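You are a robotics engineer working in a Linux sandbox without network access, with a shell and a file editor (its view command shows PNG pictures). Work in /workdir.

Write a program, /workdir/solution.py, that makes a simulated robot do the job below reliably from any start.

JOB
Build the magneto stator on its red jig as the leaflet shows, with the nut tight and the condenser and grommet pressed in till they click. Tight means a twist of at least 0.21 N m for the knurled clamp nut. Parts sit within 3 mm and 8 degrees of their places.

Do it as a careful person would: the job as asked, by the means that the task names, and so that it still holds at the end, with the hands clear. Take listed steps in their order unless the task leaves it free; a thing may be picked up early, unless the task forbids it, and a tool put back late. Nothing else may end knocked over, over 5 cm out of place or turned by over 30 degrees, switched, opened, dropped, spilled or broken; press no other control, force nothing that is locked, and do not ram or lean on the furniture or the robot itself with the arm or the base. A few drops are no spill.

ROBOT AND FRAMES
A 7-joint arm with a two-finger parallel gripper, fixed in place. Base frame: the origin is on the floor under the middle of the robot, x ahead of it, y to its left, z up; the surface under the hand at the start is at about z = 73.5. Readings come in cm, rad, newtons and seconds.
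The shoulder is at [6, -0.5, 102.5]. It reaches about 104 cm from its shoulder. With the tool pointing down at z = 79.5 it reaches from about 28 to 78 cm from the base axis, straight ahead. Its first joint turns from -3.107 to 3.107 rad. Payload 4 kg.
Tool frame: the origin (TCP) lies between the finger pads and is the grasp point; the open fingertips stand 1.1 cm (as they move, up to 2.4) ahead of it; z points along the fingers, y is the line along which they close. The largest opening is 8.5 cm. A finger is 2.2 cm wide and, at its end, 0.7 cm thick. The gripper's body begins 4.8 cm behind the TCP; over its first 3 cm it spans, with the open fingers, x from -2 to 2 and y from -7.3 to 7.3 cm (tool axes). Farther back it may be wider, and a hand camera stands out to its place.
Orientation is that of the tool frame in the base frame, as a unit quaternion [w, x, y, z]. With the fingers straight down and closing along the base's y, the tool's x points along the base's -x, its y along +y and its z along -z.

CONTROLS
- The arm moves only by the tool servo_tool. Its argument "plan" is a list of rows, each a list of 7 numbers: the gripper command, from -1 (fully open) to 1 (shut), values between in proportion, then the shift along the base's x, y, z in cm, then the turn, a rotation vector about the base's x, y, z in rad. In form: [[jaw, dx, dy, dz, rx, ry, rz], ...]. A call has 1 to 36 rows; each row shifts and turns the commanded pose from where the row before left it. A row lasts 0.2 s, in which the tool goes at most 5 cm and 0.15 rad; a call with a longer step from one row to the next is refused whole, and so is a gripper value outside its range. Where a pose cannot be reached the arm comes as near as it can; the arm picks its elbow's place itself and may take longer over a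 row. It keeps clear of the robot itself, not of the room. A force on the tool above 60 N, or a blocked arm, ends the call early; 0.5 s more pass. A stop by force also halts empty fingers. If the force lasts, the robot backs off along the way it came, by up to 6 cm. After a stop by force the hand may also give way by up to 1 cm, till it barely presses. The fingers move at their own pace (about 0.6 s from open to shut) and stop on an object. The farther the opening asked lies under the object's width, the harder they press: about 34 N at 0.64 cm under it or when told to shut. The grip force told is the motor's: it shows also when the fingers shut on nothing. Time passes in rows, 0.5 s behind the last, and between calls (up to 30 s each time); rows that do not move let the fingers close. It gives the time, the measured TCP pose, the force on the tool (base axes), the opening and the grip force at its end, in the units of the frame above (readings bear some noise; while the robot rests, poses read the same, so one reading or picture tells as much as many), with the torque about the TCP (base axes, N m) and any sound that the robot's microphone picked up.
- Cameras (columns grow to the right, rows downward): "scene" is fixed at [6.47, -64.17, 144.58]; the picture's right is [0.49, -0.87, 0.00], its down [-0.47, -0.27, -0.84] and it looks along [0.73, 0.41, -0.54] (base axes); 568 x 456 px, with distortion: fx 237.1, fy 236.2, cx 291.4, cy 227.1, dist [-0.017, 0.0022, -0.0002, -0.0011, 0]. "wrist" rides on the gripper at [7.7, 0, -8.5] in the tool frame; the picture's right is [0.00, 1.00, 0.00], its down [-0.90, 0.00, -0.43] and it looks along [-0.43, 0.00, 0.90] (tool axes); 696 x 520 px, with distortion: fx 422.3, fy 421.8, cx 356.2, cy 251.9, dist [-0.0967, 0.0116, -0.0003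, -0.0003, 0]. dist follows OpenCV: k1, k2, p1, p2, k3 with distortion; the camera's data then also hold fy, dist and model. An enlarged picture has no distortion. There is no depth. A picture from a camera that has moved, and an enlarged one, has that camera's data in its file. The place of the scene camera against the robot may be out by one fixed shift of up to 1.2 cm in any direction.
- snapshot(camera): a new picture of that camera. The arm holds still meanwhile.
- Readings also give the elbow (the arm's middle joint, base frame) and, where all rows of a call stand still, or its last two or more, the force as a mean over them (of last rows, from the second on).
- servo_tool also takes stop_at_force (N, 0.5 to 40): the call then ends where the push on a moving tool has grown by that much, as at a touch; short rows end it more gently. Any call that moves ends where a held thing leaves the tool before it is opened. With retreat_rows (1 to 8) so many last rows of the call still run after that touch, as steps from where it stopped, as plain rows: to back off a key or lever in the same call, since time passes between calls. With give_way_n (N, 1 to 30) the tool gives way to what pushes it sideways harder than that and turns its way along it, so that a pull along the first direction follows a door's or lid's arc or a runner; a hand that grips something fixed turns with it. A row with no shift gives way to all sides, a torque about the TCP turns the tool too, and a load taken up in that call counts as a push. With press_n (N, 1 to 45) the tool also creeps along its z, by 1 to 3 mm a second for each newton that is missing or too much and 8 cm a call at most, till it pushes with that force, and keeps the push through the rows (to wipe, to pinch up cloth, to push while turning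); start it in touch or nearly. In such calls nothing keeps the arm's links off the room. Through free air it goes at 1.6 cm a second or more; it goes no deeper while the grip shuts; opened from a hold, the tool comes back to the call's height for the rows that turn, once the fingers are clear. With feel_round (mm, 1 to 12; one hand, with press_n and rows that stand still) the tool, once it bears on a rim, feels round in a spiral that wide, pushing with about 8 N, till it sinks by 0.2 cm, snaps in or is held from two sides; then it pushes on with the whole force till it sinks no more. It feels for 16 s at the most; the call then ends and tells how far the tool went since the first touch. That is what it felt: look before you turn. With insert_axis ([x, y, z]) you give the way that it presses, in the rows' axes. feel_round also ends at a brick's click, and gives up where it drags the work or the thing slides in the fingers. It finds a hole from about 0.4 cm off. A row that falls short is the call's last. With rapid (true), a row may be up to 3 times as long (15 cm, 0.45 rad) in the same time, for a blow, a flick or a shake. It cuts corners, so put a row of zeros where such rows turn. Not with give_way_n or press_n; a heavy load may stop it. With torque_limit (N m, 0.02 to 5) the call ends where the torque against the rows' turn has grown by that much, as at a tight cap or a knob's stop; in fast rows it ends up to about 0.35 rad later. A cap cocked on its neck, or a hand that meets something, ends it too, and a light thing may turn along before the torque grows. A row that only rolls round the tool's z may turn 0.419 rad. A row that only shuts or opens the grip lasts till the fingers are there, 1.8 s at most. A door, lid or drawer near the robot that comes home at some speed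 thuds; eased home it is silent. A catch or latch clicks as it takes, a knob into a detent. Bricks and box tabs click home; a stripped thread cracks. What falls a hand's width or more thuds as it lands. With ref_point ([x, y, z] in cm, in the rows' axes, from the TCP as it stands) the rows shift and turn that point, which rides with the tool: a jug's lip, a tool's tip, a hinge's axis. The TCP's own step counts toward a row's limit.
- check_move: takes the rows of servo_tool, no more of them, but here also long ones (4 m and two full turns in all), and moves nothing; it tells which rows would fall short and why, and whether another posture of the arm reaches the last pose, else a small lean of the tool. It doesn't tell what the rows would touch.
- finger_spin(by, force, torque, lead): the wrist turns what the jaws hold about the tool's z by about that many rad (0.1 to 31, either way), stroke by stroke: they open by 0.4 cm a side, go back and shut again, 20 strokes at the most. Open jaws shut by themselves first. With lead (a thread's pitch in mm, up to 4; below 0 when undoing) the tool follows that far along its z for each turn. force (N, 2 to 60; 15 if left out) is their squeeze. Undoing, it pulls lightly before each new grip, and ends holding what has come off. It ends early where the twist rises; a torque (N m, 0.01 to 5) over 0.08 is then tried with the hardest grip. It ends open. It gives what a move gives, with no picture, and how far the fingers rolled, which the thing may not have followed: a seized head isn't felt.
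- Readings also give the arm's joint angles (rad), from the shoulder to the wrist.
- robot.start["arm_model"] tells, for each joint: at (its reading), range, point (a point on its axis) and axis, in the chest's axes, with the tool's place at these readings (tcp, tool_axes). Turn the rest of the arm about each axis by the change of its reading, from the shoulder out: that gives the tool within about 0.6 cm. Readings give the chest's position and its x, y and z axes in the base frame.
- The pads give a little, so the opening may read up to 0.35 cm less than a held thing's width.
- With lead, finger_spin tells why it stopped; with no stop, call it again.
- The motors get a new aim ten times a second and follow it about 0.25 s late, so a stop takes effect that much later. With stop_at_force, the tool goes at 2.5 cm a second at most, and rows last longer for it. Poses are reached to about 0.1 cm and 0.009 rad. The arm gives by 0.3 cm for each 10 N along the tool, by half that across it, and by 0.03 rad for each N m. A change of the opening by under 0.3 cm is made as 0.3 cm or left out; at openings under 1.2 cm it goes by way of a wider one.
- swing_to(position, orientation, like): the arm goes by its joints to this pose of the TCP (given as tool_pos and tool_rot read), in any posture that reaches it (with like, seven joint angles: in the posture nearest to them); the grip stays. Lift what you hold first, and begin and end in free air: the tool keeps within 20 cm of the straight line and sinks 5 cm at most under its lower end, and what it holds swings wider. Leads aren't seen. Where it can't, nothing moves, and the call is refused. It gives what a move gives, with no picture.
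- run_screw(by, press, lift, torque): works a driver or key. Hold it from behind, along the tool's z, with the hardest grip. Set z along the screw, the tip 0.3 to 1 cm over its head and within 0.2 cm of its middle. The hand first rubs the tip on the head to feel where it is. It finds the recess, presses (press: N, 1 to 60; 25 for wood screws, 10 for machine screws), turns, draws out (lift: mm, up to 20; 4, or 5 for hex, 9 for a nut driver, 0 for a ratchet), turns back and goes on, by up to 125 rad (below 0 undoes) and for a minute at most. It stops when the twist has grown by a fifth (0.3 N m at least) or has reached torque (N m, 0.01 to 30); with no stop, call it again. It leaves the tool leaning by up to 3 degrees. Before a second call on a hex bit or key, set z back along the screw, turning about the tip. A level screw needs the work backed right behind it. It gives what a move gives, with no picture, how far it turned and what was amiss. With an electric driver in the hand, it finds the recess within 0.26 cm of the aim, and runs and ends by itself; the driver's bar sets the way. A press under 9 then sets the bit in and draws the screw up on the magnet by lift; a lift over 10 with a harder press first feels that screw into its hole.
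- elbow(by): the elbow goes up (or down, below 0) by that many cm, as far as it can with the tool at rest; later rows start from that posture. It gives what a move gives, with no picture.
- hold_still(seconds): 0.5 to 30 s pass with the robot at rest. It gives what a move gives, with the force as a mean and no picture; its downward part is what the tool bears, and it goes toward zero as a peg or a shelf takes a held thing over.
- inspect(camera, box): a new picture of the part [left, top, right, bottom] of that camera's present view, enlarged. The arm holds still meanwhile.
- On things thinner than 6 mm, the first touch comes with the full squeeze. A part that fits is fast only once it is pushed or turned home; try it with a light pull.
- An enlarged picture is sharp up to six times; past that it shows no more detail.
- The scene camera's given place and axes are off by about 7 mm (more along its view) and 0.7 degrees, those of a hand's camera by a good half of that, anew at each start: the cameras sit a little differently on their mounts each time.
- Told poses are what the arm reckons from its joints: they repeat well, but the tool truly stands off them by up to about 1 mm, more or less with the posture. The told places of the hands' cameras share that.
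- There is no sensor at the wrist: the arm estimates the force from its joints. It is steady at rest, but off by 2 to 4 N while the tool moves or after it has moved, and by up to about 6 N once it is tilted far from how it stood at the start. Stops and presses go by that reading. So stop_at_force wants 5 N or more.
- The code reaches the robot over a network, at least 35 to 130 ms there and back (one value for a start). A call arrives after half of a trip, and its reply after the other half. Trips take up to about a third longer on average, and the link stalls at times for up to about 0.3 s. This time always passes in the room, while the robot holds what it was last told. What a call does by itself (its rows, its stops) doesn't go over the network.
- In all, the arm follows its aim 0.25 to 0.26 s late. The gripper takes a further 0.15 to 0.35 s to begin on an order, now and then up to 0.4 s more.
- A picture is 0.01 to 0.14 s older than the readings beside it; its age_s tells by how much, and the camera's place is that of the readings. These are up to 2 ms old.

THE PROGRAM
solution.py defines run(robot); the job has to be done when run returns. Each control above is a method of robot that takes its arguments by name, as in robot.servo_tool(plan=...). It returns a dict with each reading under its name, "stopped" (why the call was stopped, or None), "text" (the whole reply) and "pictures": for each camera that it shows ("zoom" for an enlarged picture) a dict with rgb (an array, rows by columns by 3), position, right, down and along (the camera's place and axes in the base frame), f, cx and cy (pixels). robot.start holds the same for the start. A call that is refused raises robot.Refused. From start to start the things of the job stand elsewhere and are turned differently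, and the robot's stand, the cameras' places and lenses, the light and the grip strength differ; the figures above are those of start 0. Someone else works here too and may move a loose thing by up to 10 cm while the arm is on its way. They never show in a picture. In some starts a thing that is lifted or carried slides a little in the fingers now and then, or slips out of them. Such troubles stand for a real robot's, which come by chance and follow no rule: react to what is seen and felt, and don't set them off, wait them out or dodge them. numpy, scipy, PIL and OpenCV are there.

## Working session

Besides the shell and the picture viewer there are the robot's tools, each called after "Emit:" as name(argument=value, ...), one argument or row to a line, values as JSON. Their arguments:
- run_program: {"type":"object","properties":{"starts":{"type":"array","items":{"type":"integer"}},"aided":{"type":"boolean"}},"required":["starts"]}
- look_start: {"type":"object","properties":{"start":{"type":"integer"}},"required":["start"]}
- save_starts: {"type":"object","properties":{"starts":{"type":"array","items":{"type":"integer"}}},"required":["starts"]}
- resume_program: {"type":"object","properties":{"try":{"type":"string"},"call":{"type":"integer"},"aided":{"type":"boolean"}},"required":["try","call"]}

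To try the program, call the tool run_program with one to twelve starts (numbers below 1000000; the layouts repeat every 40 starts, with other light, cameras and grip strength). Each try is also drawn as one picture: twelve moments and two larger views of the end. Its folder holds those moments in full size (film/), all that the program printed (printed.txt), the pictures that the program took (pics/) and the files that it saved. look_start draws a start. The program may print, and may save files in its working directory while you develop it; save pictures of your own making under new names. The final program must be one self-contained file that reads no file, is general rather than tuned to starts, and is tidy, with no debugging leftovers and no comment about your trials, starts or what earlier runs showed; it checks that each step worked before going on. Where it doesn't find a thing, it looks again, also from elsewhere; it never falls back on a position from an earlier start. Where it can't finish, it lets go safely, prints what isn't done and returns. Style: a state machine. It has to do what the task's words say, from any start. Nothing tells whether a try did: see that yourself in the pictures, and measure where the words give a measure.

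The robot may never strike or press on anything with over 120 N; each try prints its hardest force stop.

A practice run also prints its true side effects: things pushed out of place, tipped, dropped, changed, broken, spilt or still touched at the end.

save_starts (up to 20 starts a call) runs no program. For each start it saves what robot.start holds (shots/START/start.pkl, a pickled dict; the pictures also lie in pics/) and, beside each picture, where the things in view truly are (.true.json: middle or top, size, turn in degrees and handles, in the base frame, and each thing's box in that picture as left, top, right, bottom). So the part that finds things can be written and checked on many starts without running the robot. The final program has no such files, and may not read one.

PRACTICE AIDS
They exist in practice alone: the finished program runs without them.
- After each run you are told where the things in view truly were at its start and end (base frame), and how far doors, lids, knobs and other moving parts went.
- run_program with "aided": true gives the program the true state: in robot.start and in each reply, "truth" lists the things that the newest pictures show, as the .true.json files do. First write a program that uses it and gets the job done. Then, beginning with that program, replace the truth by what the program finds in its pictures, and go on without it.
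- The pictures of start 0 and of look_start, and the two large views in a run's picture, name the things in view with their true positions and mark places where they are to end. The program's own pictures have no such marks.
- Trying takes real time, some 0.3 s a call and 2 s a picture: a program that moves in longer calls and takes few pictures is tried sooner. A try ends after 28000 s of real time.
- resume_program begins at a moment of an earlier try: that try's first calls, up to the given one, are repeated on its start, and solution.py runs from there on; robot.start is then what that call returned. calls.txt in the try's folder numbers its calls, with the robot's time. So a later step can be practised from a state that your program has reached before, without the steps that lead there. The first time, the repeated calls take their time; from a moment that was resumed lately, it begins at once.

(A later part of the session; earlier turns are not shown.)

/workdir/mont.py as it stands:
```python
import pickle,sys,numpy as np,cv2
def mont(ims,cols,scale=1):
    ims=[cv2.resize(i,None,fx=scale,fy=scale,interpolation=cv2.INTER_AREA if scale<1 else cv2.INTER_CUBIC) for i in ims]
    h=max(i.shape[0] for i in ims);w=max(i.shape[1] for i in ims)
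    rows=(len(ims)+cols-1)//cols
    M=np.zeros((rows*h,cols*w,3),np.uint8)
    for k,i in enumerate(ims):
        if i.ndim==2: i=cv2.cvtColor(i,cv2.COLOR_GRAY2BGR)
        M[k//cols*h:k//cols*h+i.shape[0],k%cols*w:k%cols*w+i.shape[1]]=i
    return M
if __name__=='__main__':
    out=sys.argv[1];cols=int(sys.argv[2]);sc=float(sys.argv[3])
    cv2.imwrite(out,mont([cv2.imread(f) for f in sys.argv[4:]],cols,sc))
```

Emit:
run_program(
  starts=[101,102,103,104,105,66,107,108,110,86,88],
)

```text
start 101: the program ran to its end; ended at 1389 s after 680 calls; force stops 0; side effects: none; picture: runs/035_start101/film.png
truly, at the start (base frame, cm): stator back plate middle [65.0, 40.5, 75.1], turned -90.0 degrees; six pole core middle [41.3, 32.5, 75.0], turned -180.0 degrees; thick clamp washer middle [51.5, 44.5, 75.5], turned -90.0 degrees; green charge coil middle [66.2, 16.7, 75.6], turned 6.0 degrees; white locking peg middle [37.6, 23.3, 74.1], turned 56.0 degrees; copper lighting coil middle [54.6, 0.3, 75.6], turned 156.0 degrees; white locking peg middle [41.8, 15.3, 74.6], turned 55.0 degrees; copper lighting coil middle [44.7, -9.6, 74.6], turned -168.0 degrees; white locking peg middle [65.8, 3.2, 75.6], turned 16.0 degrees; blue battery coil middle [50.9, -17.1, 74.6], turned -55.0 degrees; white locking peg middle [69.1, 2.5, 75.6], turned 22.0 degrees; copper lighting coil middle [67.8, 12.1, 75.6], turned -74.0 degrees; white locking peg middle [75.4, -7.9, 74.6], turned -45.0 degrees; copper lighting coil middle [48.7, -8.9, 75.6], turned -113.0 degrees; white locking peg middle [66.1, -8.8, 75.6], turned 175.0 degrees; black pulse pickup middle [73.4, 11.2, 75.3], turned 13.0 degrees
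truly, at the end (base frame, cm): stator back plate middle [58.1, 17.0, 78.3], turned -90.0 degrees; six pole core middle [58.0, 17.0, 79.9], turned 150.0 degrees; thick clamp washer middle [58.0, 17.0, 81.1], turned -111.0 degrees; green charge coil middle [58.0, 13.6, 79.4], turned -90.0 degrees; white locking peg middle [62.3, 19.4, 79.8], turned 150.0 degrees; copper lighting coil middle [55.1, 18.7, 79.4], turned 150.0 degrees; white locking peg middle [53.8, 19.4, 79.8], turned 29.0 degrees; copper lighting coil middle [61.0, 15.3, 79.4], turned 150.0 degrees; white locking peg middle [58.1, 21.9, 79.8], turned 87.0 degrees; blue battery coil middle [58.1, 20.4, 79.4], turned 90.0 degrees; white locking peg middle [53.8, 14.6, 79.8], turned 64.0 degrees; copper lighting coil middle [61.0, 18.7, 79.4], turned 30.0 degrees; white locking peg middle [62.3, 14.5, 79.8], turned -87.0 degrees; copper lighting coil middle [55.1, 15.3, 79.4], turned 30.0 degrees; white locking peg middle [58.1, 12.1, 79.8], turned 45.0 degrees; black pulse pickup middle [64.2, 17.0, 78.8], turned -90.0 degrees
The stator is built.
filled 20 sim 1389 real 3003 cpu 186

start 102: the program ran to its end; ended at 1732 s after 805 calls; force stops 0; side effects: none; picture: runs/035_start102/film.png
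truly, at the start (base frame, cm): stator back plate middle [70.0, 35.5, 75.1], turned -90.0 degrees; six pole core middle [53.3, 26.0, 75.5], turned 179.0 degrees; thick clamp washer middle [56.5, 39.5, 75.5], turned -90.0 degrees; green charge coil middle [62.0, -0.5, 75.6], turned -61.0 degrees; white locking peg middle [53.6, 16.5, 75.6], turned -19.0 degrees; copper lighting coil middle [46.8, 6.2, 74.6], turned -8.0 degrees; white locking peg middle [50.9, 13.9, 74.6], turned 12.0 degrees; copper lighting coil middle [71.0, -14.8, 75.6], turned -90.0 degrees; white locking peg middle [52.2, 1.1, 75.6], turned 81.0 degrees; blue battery coil middle [65.4, -18.2, 75.6], turned -41.0 degrees; white locking peg middle [73.8, 14.5, 75.6], turned 10.0 degrees; copper lighting coil middle [73.6, -11.1, 75.6], turned 8.0 degrees; white locking peg middle [52.5, -14.0, 75.6], turned -7.0 degrees; copper lighting coil middle [74.8, -22.6, 74.9], turned 19.0 degrees; white locking peg middle [52.0, -19.4, 75.1], turned -178.0 degrees; black pulse pickup middle [74.9, 3.0, 75.3], turned -178.0 degrees
truly, at the end (base frame, cm): stator back plate middle [63.0, 12.0, 78.3], turned -90.0 degrees; six pole core middle [63.0, 12.0, 79.9], turned 150.0 degrees; thick clamp washer middle [63.0, 12.0, 81.1], turned -118.0 degrees; green charge coil middle [63.0, 8.6, 79.4], turned -90.0 degrees; white locking peg middle [63.0, 7.1, 79.8], turned 66.0 degrees; copper lighting coil middle [60.1, 13.7, 79.4], turned -30.0 degrees; white locking peg middle [67.3, 9.5, 79.8], turned 138.0 degrees; copper lighting coil middle [66.0, 10.3, 79.4], turned -30.0 degrees; white locking peg middle [58.8, 14.5, 79.8], turned -85.0 degrees; blue battery coil middle [63.1, 15.4, 79.4], turned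 -90.0 degrees; white locking peg middle [63.1, 16.9, 79.8], turned -150.0 degrees; copper lighting coil middle [60.1, 10.3, 79.4], turned -150.0 degrees; white locking peg middle [58.8, 9.6, 79.8], turned 22.0 degrees; copper lighting coil middle [66.0, 13.7, 79.4], turned 30.0 degrees; white locking peg middle [67.3, 14.4, 79.8], turned 146.0 degrees; black pulse pickup middle [69.1, 11.9, 78.8], turned 89.0 degrees
The stator is built.
filled 20 sim 1732 real 3728 cpu 221

start 103: the program ran to its end; ended at 1336 s after 635 calls; force stops 0; side effects: none; picture: runs/035_start103/film.png
truly, at the start (base frame, cm): stator back plate middle [65.0, 10.5, 75.1], turned -90.0 degrees; six pole core middle [45.9, 4.8, 75.4], turned -13.0 degrees; thick clamp washer middle [51.5, 14.5, 75.5], turned -90.0 degrees; green charge coil middle [46.8, -29.9, 75.6], turned 134.0 degrees; white locking peg middle [51.2, -28.9, 75.6], turned -110.0 degrees; copper lighting coil middle [47.2, -15.7, 75.6], turned 135.0 degrees; white locking peg middle [66.7, -27.4, 75.6], turned 163.0 degrees; copper lighting coil middle [56.9, -43.1, 75.6], turned 92.0 degrees; blue battery coil middle [58.4, -47.0, 74.6], turned -20.0 degrees; white locking peg middle [72.4, -24.5, 75.6], turned 107.0 degrees; copper lighting coil middle [69.8, -33.1, 75.6], turned -17.0 degrees; white locking peg middle [48.1, -46.6, 74.6], turned -130.0 degrees; copper lighting coil middle [70.9, -46.3, 75.1], turned -141.0 degrees; white locking peg middle [45.6, -40.5, 74.6], turned 174.0 degrees; black pulse pickup middle [70.6, -28.6, 75.3], turned 60.0 degrees; yellow terminal block middle [71.3, -7.9, 75.4], turned -93.0 degrees
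truly, at the end (base frame, cm): stator back plate middle [58.0, -13.0, 78.3], turned -90.0 degrees; six pole core middle [58.0, -13.0, 79.9], turned -29.0 degrees; thick clamp washer middle [58.0, -13.0, 81.1], turned -120.0 degrees; green charge coil middle [58.1, -16.4, 79.4], turned 91.0 degrees; white locking peg middle [53.8, -15.5, 79.8], turned 120.0 degrees; copper lighting coil middle [61.0, -14.7, 79.4], turned 151.0 degrees; white locking peg middle [62.3, -10.5, 79.8], turned 20.0 degrees; copper lighting coil middle [55.1, -14.8, 79.4], turned 31.0 degrees; white locking peg middle [58.0, -8.1, 79.8], turned -5.0 degrees; blue battery coil middle [57.9, -9.6, 79.4], turned 91.0 degrees; white locking peg middle [53.8, -10.6, 79.8], turned 175.0 degrees; copper lighting coil middle [55.0, -11.3, 79.4], turned 151.0 degrees; white locking peg middle [62.3, -15.5, 79.8], turned -74.0 degrees; copper lighting coil middle [61.0, -11.3, 79.4], turned -149.0 degrees; white locking peg middle [58.0, -18.0, 79.8], turned 152.0 degrees; black pulse pickup middle [64.2, -13.0, 78.8], turned 90.0 degrees
The stator is built.
filled 20 sim 1336 real 2969 cpu 173

start 104: the program ran to its end; ended at 1455 s after 727 calls; force stops 0; side effects: none; picture: runs/035_start104/film.png
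truly, at the start (base frame, cm): stator back plate middle [65.0, 35.5, 75.1], turned -90.0 degrees; six pole core middle [42.0, 27.6, 75.0], turned 135.0 degrees; thick clamp washer middle [51.5, 39.5, 75.5], turned -90.0 degrees; green charge coil middle [42.1, 4.2, 74.6], turned 7.0 degrees; white locking peg middle [44.7, 18.2, 74.6], turned -8.0 degrees; copper lighting coil middle [43.7, 9.2, 74.3], turned -77.0 degrees; copper lighting coil middle [51.8, -19.4, 75.6], turned 55.0 degrees; white locking peg middle [65.7, 15.1, 75.6], turned -141.0 degrees; blue battery coil middle [56.9, -21.1, 74.6], turned -100.0 degrees; copper lighting coil middle [57.0, -7.5, 75.6], turned -90.0 degrees; white locking peg middle [49.7, -8.5, 75.6], turned -23.0 degrees; copper lighting coil middle [70.8, -22.3, 74.3], turned 47.0 degrees; white locking peg middle [47.3, -18.5, 75.6], turned -46.0 degrees; black pulse pickup middle [73.2, 0.6, 75.3], turned 54.0 degrees; yellow terminal block middle [68.0, 22.1, 75.4], turned 114.0 degrees; knurled clamp nut middle [63.5, 21.7, 75.2], turned 110.0 degrees
truly, at the end (base frame, cm): stator back plate middle [58.0, 11.9, 78.3], turned -90.0 degrees; six pole core middle [58.1, 12.0, 79.9], turned 90.0 degrees; thick clamp washer middle [58.1, 12.0, 81.1], turned -116.0 degrees; green charge coil middle [58.1, 8.5, 79.4], turned 90.0 degrees; white locking peg middle [53.8, 9.5, 79.8], turned 33.0 degrees; copper lighting coil middle [61.0, 10.2, 79.4], turned 150.0 degrees; white locking peg middle [62.3, 14.4, 79.8], turned 69.0 degrees; copper lighting coil middle [55.1, 10.2, 79.4], turned -150.0 degrees; white locking peg middle [58.1, 16.8, 79.8], turned -81.0 degrees; blue battery coil middle [58.0, 15.4, 79.4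], turned -90.0 degrees; white locking peg middle [53.8, 14.4, 79.8], turned 88.0 degrees; copper lighting coil middle [55.1, 13.7, 79.4], turned -30.0 degrees; white locking peg middle [58.1, 7.0, 79.8], turned -119.0 degrees; copper lighting coil middle [61.0, 13.7, 79.4], turned 30.0 degrees; white locking peg middle [62.3, 9.5, 79.8], turned -8.0 degrees; black pulse pickup middle [64.1, 11.9, 78.8], turned -90.0 degrees
The stator is built.
filled 20 sim 1455 real 3020 cpu 223

start 105: the program ran to its end; ended at 1267 s after 620 calls; force stops 0; side effects: none; picture: runs/035_start105/film.png
truly, at the start (base frame, cm): stator back plate middle [65.0, 30.5, 75.1], turned -90.0 degrees; six pole core middle [47.9, 21.8, 75.5], turned -49.0 degrees; thick clamp washer middle [51.5, 34.5, 75.5], turned -90.0 degrees; green charge coil middle [47.0, 8.0, 75.6], turned -85.0 degrees; white locking peg middle [63.8, -0.8, 75.6], turned 153.0 degrees; copper lighting coil middle [50.0, -1.8, 75.6], turned -56.0 degrees; white locking peg middle [61.0, -11.3, 75.6], turned -67.0 degrees; copper lighting coil middle [53.2, -12.9, 75.6], turned 67.0 degrees; white locking peg middle [52.7, -9.2, 75.6], turned 129.0 degrees; blue battery coil middle [65.6, -21.9, 75.6], turned -87.0 degrees; white locking peg middle [68.6, 0.2, 75.6], turned -51.0 degrees; copper lighting coil middle [68.4, -9.5, 75.6], turned -46.0 degrees; white locking peg middle [71.0, -27.0, 74.6], turned 177.0 degrees; copper lighting coil middle [49.2, -18.9, 75.6], turned -49.0 degrees; white locking peg middle [59.1, -25.6, 74.6], turned 11.0 degrees; black pulse pickup middle [72.2, 13.2, 75.3], turned 132.0 degrees
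truly, at the end (base frame, cm): stator back plate middle [58.0, 7.0, 78.3], turned -90.0 degrees; six pole core middle [58.0, 7.0, 79.9], turned -91.0 degrees; thick clamp washer middle [58.0, 7.0, 81.1], turned -111.0 degrees; green charge coil middle [57.9, 3.5, 79.4], turned -91.0 degrees; white locking peg middle [62.2, 9.4, 79.8], turned 58.0 degrees; copper lighting coil middle [60.9, 8.7, 79.4], turned 29.0 degrees; white locking peg middle [53.7, 4.5, 79.8], turned -42.0 degrees; copper lighting coil middle [55.0, 5.2, 79.4], turned 29.0 degrees; white locking peg middle [53.8, 9.5, 79.8], turned -30.0 degrees; blue battery coil middle [58.0, 10.4, 79.4], turned -91.0 degrees; white locking peg middle [58.1, 11.8, 79.8], turned 80.0 degrees; copper lighting coil middle [55.1, 8.7, 79.4], turned -31.0 degrees; white locking peg middle [62.2, 4.4, 79.8], turned -104.0 degrees; copper lighting coil middle [60.9, 5.2, 79.4], turned -29.0 degrees; white locking peg middle [58.0, 2.1, 79.8], turned -58.0 degrees; black pulse pickup middle [64.2, 7.0, 78.8], turned 90.0 degrees
The stator is built.
filled 20 sim 1267 real 2723 cpu 167

start 66: the program ran to its end; ended at 1402 s after 681 calls; force stops 0; side effects: none; picture: runs/035_start66/film.png
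truly, at the start (base frame, cm): stator back plate middle [65.0, 25.5, 75.1], turned -90.0 degrees; six pole core middle [48.0, 18.4, 75.5], turned 111.0 degrees; thick clamp washer middle [51.5, 29.5, 75.5], turned -90.0 degrees; green charge coil middle [43.9, -6.5, 74.6], turned 81.0 degrees; white locking peg middle [43.4, -11.7, 74.6], turned -3.0 degrees; copper lighting coil middle [63.7, 13.7, 75.6], turned -55.0 degrees; white locking peg middle [49.3, 2.9, 75.6], turned 36.0 degrees; copper lighting coil middle [55.3, -32.4, 74.6], turned 137.0 degrees; blue battery coil middle [44.5, -19.1, 74.6], turned 176.0 degrees; copper lighting coil middle [72.9, -8.7, 75.6], turned -128.0 degrees; white locking peg middle [60.2, -30.8, 74.6], turned 37.0 degrees; copper lighting coil middle [49.4, -17.0, 75.6], turned -119.0 degrees; white locking peg middle [54.3, -20.4, 75.6], turned -52.0 degrees; black pulse pickup middle [72.2, 4.8, 75.3], turned -52.0 degrees; yellow terminal block middle [72.9, -13.1, 75.4], turned 129.0 degrees; knurled clamp nut middle [48.6, 7.2, 75.2], turned -131.0 degrees
truly, at the end (base frame, cm): stator back plate middle [58.0, 2.0, 78.3], turned -90.0 degrees; six pole core middle [58.1, 2.0, 79.9], turned 90.0 degrees; thick clamp washer middle [58.1, 2.0, 81.1], turned -120.0 degrees; green charge coil middle [58.1, -1.4, 79.4], turned 90.0 degrees; white locking peg middle [53.8, -0.5, 79.8], turned -152.0 degrees; copper lighting coil middle [55.0, 3.7, 79.4], turned -28.0 degrees; white locking peg middle [58.0, 6.8, 79.8], turned -27.0 degrees; copper lighting coil middle [61.0, 3.7, 79.4], turned 30.0 degrees; white locking peg middle [53.8, 4.4, 79.8], turned -28.0 degrees; blue battery coil middle [58.1, 5.4, 79.4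], turned -90.0 degrees; white locking peg middle [58.1, -2.9, 79.8], turned 121.0 degrees; copper lighting coil middle [55.1, 0.3, 79.4], turned -150.0 degrees; white locking peg middle [62.3, -0.5, 79.8], turned 38.0 degrees; copper lighting coil middle [61.0, 0.2, 79.4], turned -30.0 degrees; white locking peg middle [62.3, 4.4, 79.8], turned -28.0 degrees; black pulse pickup middle [64.1, 2.0, 78.8], turned -90.0 degrees
The stator is built.
filled 20 sim 1402 real 3007 cpu 194

start 107: the program ran to its end; ended at 1376 s after 688 calls; force stops 0; side effects: none; picture: runs/035_start107/film.png
truly, at the start (base frame, cm): stator back plate middle [65.0, 0.5, 75.1], turned -90.0 degrees; six pole core middle [47.2, -7.2, 75.5], turned 77.0 degrees; thick clamp washer middle [51.5, 4.5, 75.5], turned -90.0 degrees; green charge coil middle [49.1, -18.1, 75.6], turned -154.0 degrees; white locking peg middle [41.9, -22.7, 74.6], turned -170.0 degrees; copper lighting coil middle [44.9, -17.3, 74.6], turned 69.0 degrees; white locking peg middle [51.5, -33.2, 75.6], turned 179.0 degrees; copper lighting coil middle [49.1, -44.3, 75.6], turned 171.0 degrees; white locking peg middle [63.4, -31.3, 75.6], turned -6.0 degrees; blue battery coil middle [50.7, -53.8, 75.6], turned -25.0 degrees; white locking peg middle [76.1, -32.1, 74.1], turned -57.0 degrees; copper lighting coil middle [59.2, -44.3, 75.6], turned -136.0 degrees; white locking peg middle [50.4, -48.9, 75.6], turned -102.0 degrees; copper lighting coil middle [60.5, -56.1, 74.6], turned -90.0 degrees; black pulse pickup middle [71.7, -20.8, 75.3], turned -72.0 degrees; yellow terminal block middle [70.9, -9.5, 75.4], turned -1.0 degrees
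truly, at the end (base frame, cm): stator back plate middle [58.0, -23.0, 78.3], turned -90.0 degrees; six pole core middle [58.0, -23.0, 79.9], turned 90.0 degrees; thick clamp washer middle [57.9, -23.0, 81.1], turned -125.0 degrees; green charge coil middle [58.0, -26.4, 79.4], turned -90.0 degrees; white locking peg middle [53.8, -25.5, 79.8], turned 90.0 degrees; copper lighting coil middle [61.0, -21.3, 79.4], turned 30.0 degrees; white locking peg middle [53.8, -20.6, 79.8], turned 153.0 degrees; copper lighting coil middle [55.0, -24.7, 79.4], turned -150.0 degrees; white locking peg middle [58.0, -18.1, 79.8], turned -20.0 degrees; blue battery coil middle [58.0, -19.6, 79.4], turned 90.0 degrees; white locking peg middle [62.2, -20.5, 79.8], turned 78.0 degrees; copper lighting coil middle [55.0, -21.3, 79.4], turned 154.0 degrees; white locking peg middle [58.0, -27.9, 79.8], turned -6.0 degrees; copper lighting coil middle [61.0, -24.7, 79.4], turned -30.0 degrees; white locking peg middle [62.3, -25.5, 79.8], turned -123.0 degrees; black pulse pickup middle [64.2, -23.0, 78.8], turned 90.0 degrees
The stator is built.
filled 20 sim 1376 real 2822 cpu 180

start 108: the program ran to its end; ended at 1231 s after 627 calls; force stops 0; side effects: none; picture: runs/035_start108/film.png
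truly, at the start (base frame, cm): stator back plate middle [65.0, 30.5, 75.1], turned -90.0 degrees; six pole core middle [43.2, 22.1, 75.1], turned 103.0 degrees; thick clamp washer middle [51.5, 34.5, 75.5], turned -90.0 degrees; green charge coil middle [42.5, -9.8, 74.6], turned 1.0 degrees; white locking peg middle [56.9, -0.7, 75.6], turned -79.0 degrees; copper lighting coil middle [41.1, -1.4, 74.6], turned -142.0 degrees; white locking peg middle [49.5, -2.5, 75.6], turned -73.0 degrees; copper lighting coil middle [52.9, -12.8, 75.6], turned 145.0 degrees; white locking peg middle [48.4, 13.0, 75.6], turned -99.0 degrees; blue battery coil middle [69.7, -27.3, 74.6], turned 26.0 degrees; white locking peg middle [73.2, 15.0, 75.6], turned 69.0 degrees; copper lighting coil middle [59.3, -16.3, 75.6], turned -3.0 degrees; white locking peg middle [53.1, -27.2, 74.6], turned -153.0 degrees; copper lighting coil middle [44.8, -19.6, 74.3], turned -92.0 degrees; white locking peg middle [51.9, -20.5, 75.6], turned 96.0 degrees; black pulse pickup middle [68.6, 3.9, 75.3], turned 89.0 degrees
truly, at the end (base frame, cm): stator back plate middle [58.0, 7.0, 78.3], turned -90.0 degrees; six pole core middle [58.0, 7.0, 79.9], turned 90.0 degrees; thick clamp washer middle [58.0, 6.9, 81.1], turned -123.0 degrees; green charge coil middle [58.1, 3.6, 79.4], turned 90.0 degrees; white locking peg middle [62.3, 9.5, 79.8], turned 62.0 degrees; copper lighting coil middle [55.1, 5.2, 79.4], turned -150.0 degrees; white locking peg middle [53.8, 4.5, 79.8], turned 131.0 degrees; copper lighting coil middle [55.1, 8.7, 79.4], turned 150.0 degrees; white locking peg middle [53.8, 9.4, 79.8], turned 98.0 degrees; blue battery coil middle [58.0, 10.5, 79.4], turned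 92.0 degrees; white locking peg middle [58.0, 11.9, 79.8], turned -73.0 degrees; copper lighting coil middle [61.0, 5.3, 79.4], turned -30.0 degrees; white locking peg middle [62.3, 4.6, 79.8], turned -150.0 degrees; copper lighting coil middle [61.0, 8.8, 79.4], turned 30.0 degrees; white locking peg middle [58.1, 2.1, 79.8], turned 43.0 degrees; black pulse pickup middle [64.1, 7.0, 78.8], turned 90.0 degrees
The stator is built.
filled 20 sim 1231 real 2694 cpu 175

start 110: the program ran to its end; ended at 1544 s after 727 calls; force stops 0; side effects: none; picture: runs/035_start110/film.png
truly, at the start (base frame, cm): stator back plate middle [70.0, 25.5, 75.1], turned -90.0 degrees; six pole core middle [57.8, 16.0, 75.5], turned -90.0 degrees; thick clamp washer middle [56.5, 29.5, 75.5], turned -90.0 degrees; green charge coil middle [49.9, 7.2, 74.6], turned 140.0 degrees; white locking peg middle [53.5, -13.5, 75.6], turned 16.0 degrees; copper lighting coil middle [70.1, -15.8, 75.6], turned -176.0 degrees; white locking peg middle [54.8, 3.4, 75.6], turned -120.0 degrees; copper lighting coil middle [57.0, -33.3, 74.3], turned -5.0 degrees; white locking peg middle [51.9, -9.9, 75.6], turned 132.0 degrees; blue battery coil middle [68.8, -32.5, 74.3], turned 13.0 degrees; white locking peg middle [73.1, -2.3, 75.6], turned 11.0 degrees; copper lighting coil middle [76.2, 5.0, 75.6], turned -168.0 degrees; white locking peg middle [64.1, -29.3, 75.6], turned -7.0 degrees; copper lighting coil middle [75.5, -31.9, 74.3], turned -112.0 degrees; white locking peg middle [51.8, -26.0, 75.6], turned 162.0 degrees; black pulse pickup middle [78.4, 14.9, 75.3], turned -66.0 degrees
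truly, at the end (base frame, cm): stator back plate middle [63.0, 2.0, 78.3], turned -90.0 degrees; six pole core middle [63.0, 2.0, 79.9], turned -90.0 degrees; thick clamp washer middle [63.1, 2.0, 81.1], turned -119.0 degrees; green charge coil middle [63.0, -1.4, 79.4], turned 90.0 degrees; white locking peg middle [58.8, -0.5, 79.8], turned -144.0 degrees; copper lighting coil middle [66.0, 0.3, 79.4], turned 150.0 degrees; white locking peg middle [67.3, 4.4, 79.8], turned 103.0 degrees; copper lighting coil middle [60.1, 3.7, 79.4], turned -30.0 degrees; white locking peg middle [58.8, 4.5, 79.8], turned -7.0 degrees; blue battery coil middle [63.0, 5.4, 79.4], turned 90.0 degrees; white locking peg middle [63.1, 6.9, 79.8], turned 83.0 degrees; copper lighting coil middle [60.1, 0.3, 79.4], turned -150.0 degrees; white locking peg middle [67.3, -0.5, 79.8], turned 110.0 degrees; copper lighting coil middle [66.0, 3.7, 79.4], turned -150.0 degrees; white locking peg middle [63.0, -2.9, 79.8], turned 147.0 degrees; black pulse pickup middle [69.2, 2.0, 78.8], turned -90.0 degrees
The stator is built.
filled 20 sim 1544 real 3159 cpu 194

start 86: the program ran to its end; ended at 1294 s after 657 calls; force stops 0; side effects: none; picture: runs/035_start86/film.png
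truly, at the start (base frame, cm): stator back plate middle [70.0, 35.5, 75.1], turned -90.0 degrees; six pole core middle [48.8, 29.8, 75.2], turned 13.0 degrees; thick clamp washer middle [56.5, 39.5, 75.5], turned -90.0 degrees; green charge coil middle [66.9, 22.2, 75.6], turned -124.0 degrees; copper lighting coil middle [49.0, -6.7, 74.6], turned 53.0 degrees; white locking peg middle [55.1, 18.5, 75.6], turned 122.0 degrees; copper lighting coil middle [80.2, -14.9, 74.6], turned 110.0 degrees; white locking peg middle [47.3, 3.5, 74.6], turned 98.0 degrees; blue battery coil middle [51.7, -10.8, 75.6], turned 2.0 degrees; copper lighting coil middle [77.7, 4.8, 75.6], turned -137.0 degrees; white locking peg middle [54.1, -20.5, 74.6], turned 99.0 degrees; copper lighting coil middle [49.6, -19.7, 74.6], turned 62.0 degrees; white locking peg middle [60.8, -18.9, 75.6], turned 33.0 degrees; black pulse pickup middle [75.6, 16.7, 75.3], turned 108.0 degrees; yellow terminal block middle [77.7, 11.8, 75.4], turned 126.0 degrees; knurled clamp nut middle [50.6, 19.8, 74.7], turned 27.0 degrees
truly, at the end (base frame, cm): stator back plate middle [63.1, 12.0, 78.3], turned -90.0 degrees; six pole core middle [63.0, 12.0, 79.9], turned -30.0 degrees; thick clamp washer middle [63.0, 11.9, 81.1], turned -112.0 degrees; green charge coil middle [63.1, 8.5, 79.4], turned -90.0 degrees; white locking peg middle [63.1, 16.9, 79.8], turned 67.0 degrees; copper lighting coil middle [60.1, 13.7, 79.4], turned 150.0 degrees; white locking peg middle [67.3, 14.4, 79.8], turned 64.0 degrees; copper lighting coil middle [60.1, 10.2, 79.4], turned 30.0 degrees; white locking peg middle [58.8, 14.4, 79.8], turned -86.0 degrees; blue battery coil middle [63.1, 15.4, 79.4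], turned 90.0 degrees; white locking peg middle [58.8, 9.5, 79.8], turned -171.0 degrees; copper lighting coil middle [66.0, 13.7, 79.4], turned -150.0 degrees; white locking peg middle [67.2, 9.5, 79.8], turned 89.0 degrees; copper lighting coil middle [66.0, 10.2, 79.4], turned 150.0 degrees; white locking peg middle [63.0, 7.0, 79.8], turned -2.0 degrees; black pulse pickup middle [69.2, 11.9, 78.8], turned 90.0 degrees
The stator is built.
filled 20 sim 1294 real 2721 cpu 167

start 88: the program ran to its end; ended at 1438 s after 722 calls; force stops 0; side effects: none; picture: runs/035_start88/film.png
truly, at the start (base frame, cm): stator back plate middle [70.0, 30.5, 75.1], turned -90.0 degrees; six pole core middle [46.1, 20.6, 74.5], turned -19.0 degrees; thick clamp washer middle [56.5, 34.5, 75.5], turned -90.0 degrees; green charge coil middle [71.2, -0.1, 75.6], turned -154.0 degrees; white locking peg middle [47.9, -9.4, 74.6], turned 53.0 degrees; copper lighting coil middle [61.4, -2.5, 75.6], turned -78.0 degrees; white locking peg middle [70.7, -11.0, 75.6], turned -18.0 degrees; copper lighting coil middle [60.2, -19.6, 75.6], turned 5.0 degrees; white locking peg middle [60.3, -6.0, 75.6], turned -82.0 degrees; blue battery coil middle [53.4, -18.3, 75.6], turned 141.0 degrees; white locking peg middle [77.3, -9.9, 75.6], turned -166.0 degrees; copper lighting coil middle [63.2, -15.1, 75.6], turned 87.0 degrees; white locking peg middle [73.0, -25.4, 74.6], turned -116.0 degrees; copper lighting coil middle [66.1, -23.9, 75.6], turned 74.0 degrees; white locking peg middle [79.3, -23.0, 74.6], turned -116.0 degrees; black pulse pickup middle [76.5, 11.1, 75.3], turned 16.0 degrees
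truly, at the end (base frame, cm): stator back plate middle [63.0, 7.0, 78.3], turned -87.0 degrees; six pole core middle [63.1, 7.0, 79.9], turned -30.0 degrees; thick clamp washer middle [63.1, 7.0, 81.1], turned -122.0 degrees; green charge coil middle [63.1, 3.6, 79.4], turned -90.0 degrees; white locking peg middle [58.8, 4.6, 79.8], turned -45.0 degrees; copper lighting coil middle [66.0, 8.7, 79.4], turned -150.0 degrees; white locking peg middle [63.1, 11.9, 79.8], turned 44.0 degrees; copper lighting coil middle [60.1, 5.3, 79.4], turned 30.0 degrees; white locking peg middle [67.3, 9.4, 79.8], turned -38.0 degrees; blue battery coil middle [63.1, 10.4, 79.4], turned 90.0 degrees; white locking peg middle [58.8, 9.5, 79.8], turned 21.0 degrees; copper lighting coil middle [60.1, 8.7, 79.4], turned 150.0 degrees; white locking peg middle [63.0, 2.1, 79.8], turned 164.0 degrees; copper lighting coil middle [66.0, 5.2, 79.4], turned 150.0 degrees; white locking peg middle [67.3, 4.6, 79.8], turned -81.0 degrees; black pulse pickup middle [69.1, 7.3, 78.8], turned -87.0 degrees
The stator is built.
filled 20 sim 1438 real 3108 cpu 185
```

```bash
cd /workdir; ./ev.sh 035_start{101,102,103,104,105,66,107,108,110,86,88} 2>&1 | head -120; wc -l src/*.py
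```

```text
035_start101 | 840 peg clpyai~vlpyaik | 1236 conden clpyDvlpyDvlp[REC left the fingers]cSclpy[REC left the fingers]cSclpyai<snap>k
035_start102 | 57 back p clpy<thud>[REC left the fingers]cSclpyaik | 158 core clp[REC left the fingers]cSclpyaik | 632 blue c clpyDvlpyaiuk | 755 copper clpyDvlpyaiuk | 955 copper clpyDvlpyaiuk | 1051 peg clpyaivlpyaik | 1252 peg clcSclp[REC left the fingers]cSclpyDvlpyayai~vlpyaik | 1582 conden clpyDvlpyD[REC left the fingers]cSclpyDvlpyai<snap>k
035_start103 | 609 copper clpyDvlpyaiuk | 874 peg clpyai~k | 1080 peg clpyai~k | 1251 conden clpyDvlpyai<snap>k
035_start104 | 119 core clpllpyaik | 580 copper clpyDvlpyaiuk | 774 copper cSVclpyDvlpyDvlpyaiuk | 1139 peg cSVclpyaik | 1337 conden clpyDvlpyDvlpyai<snap>k
035_start105 | 479 blue c clpyDvlpyaiuk | 1180 conden clpyDvlpyai<snap>k
035_start66 | 212 nut clplcSclpyaitk | 611 copper clpy<thud>[REC left the fingers]cSclpyDvlpyaiuk | 893 peg clpyaivlpyaik | 971 peg clpyaikPk | 1314 conden clpyDvlpyai<snap>k
035_start107 | 53 back p clpllpyaik | 739 copper clpyDvlpyaiuk | 830 peg clpyDvlpyaivlpyaik | 1216 gromme clpyDvlpyai<snap>k | 1286 conden clpyDvlpyai<snap>k
035_start108 | 555 copper clpyDvlpyaiuk | 1154 conden clpyDvlpyai<snap>k
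035_start110 | 577 blue c clpyDvlpyaiuk | 704 copper clpyDvlpyDvlpyaiuk | 815 copper clpyDvlpyaiuk | 1329 gromme clpyDvlpyDvlpyai<snap>k | 1436 conden clpyDvlpyDvlpyai<snap>k
035_start86 | 207 nut clpyDvlpyaitk | 684 copper clpyDvlpyaiuk | 1187 conden clpyDvlpyDvlpyai<snap>k
035_start88 | 209 nut clpyDvlpyaitk | 1004 peg clpyaivlpyai~k | 1117 pickup clpyDvlpyaik | 1184 gromme clpyDvlpyai~<snap>k | 1281 conden clplcSclpyDvlp[REC left the fingers]cSclpyDvlpyai<snap>k
    22 src/00_head.py
   233 src/10_geo.py
   308 src/20_things.py
   159 src/30_arm.py
   246 src/40_see.py
   556 src/50_find.py
   260 src/60_plan.py
   591 src/70_job.py
  2375 total
```

```bash
cd /workdir; python3 endv.py 035_start{101,102,103,104,105,66,107,108,110,86,88}; cat endv.py; cat mk.sh
```

```text
"""endv.py run... -> v/a.png : the last review view of each run"""
import sys,glob,os,cv2
from mont import mont
ims=[]
for r in sys.argv[1:]:
    fs=sorted(glob.glob(f'runs/{r}/pics/*zoom.png'),key=lambda f:int(os.path.basename(f).split('_')[0]))
    im=cv2.resize(cv2.imread(fs[-1]),(696,520))[30:490,108:588].copy(); cv2.putText(im,r[9:],(4,450),0,1,(255,255,255),2); ims.append(im)
cv2.imwrite('v/a.png',mont(ims,4,0.8))
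#!/bin/bash
cd /workdir; cat src/*.py probes/debug.py > solution.py; [ -n "$1" ] && echo "$1" >> solution.py; python3 -m pyflakes solution.py 2>/dev/null; python3 -c "import ast;ast.parse(open('solution.py').read())"
```

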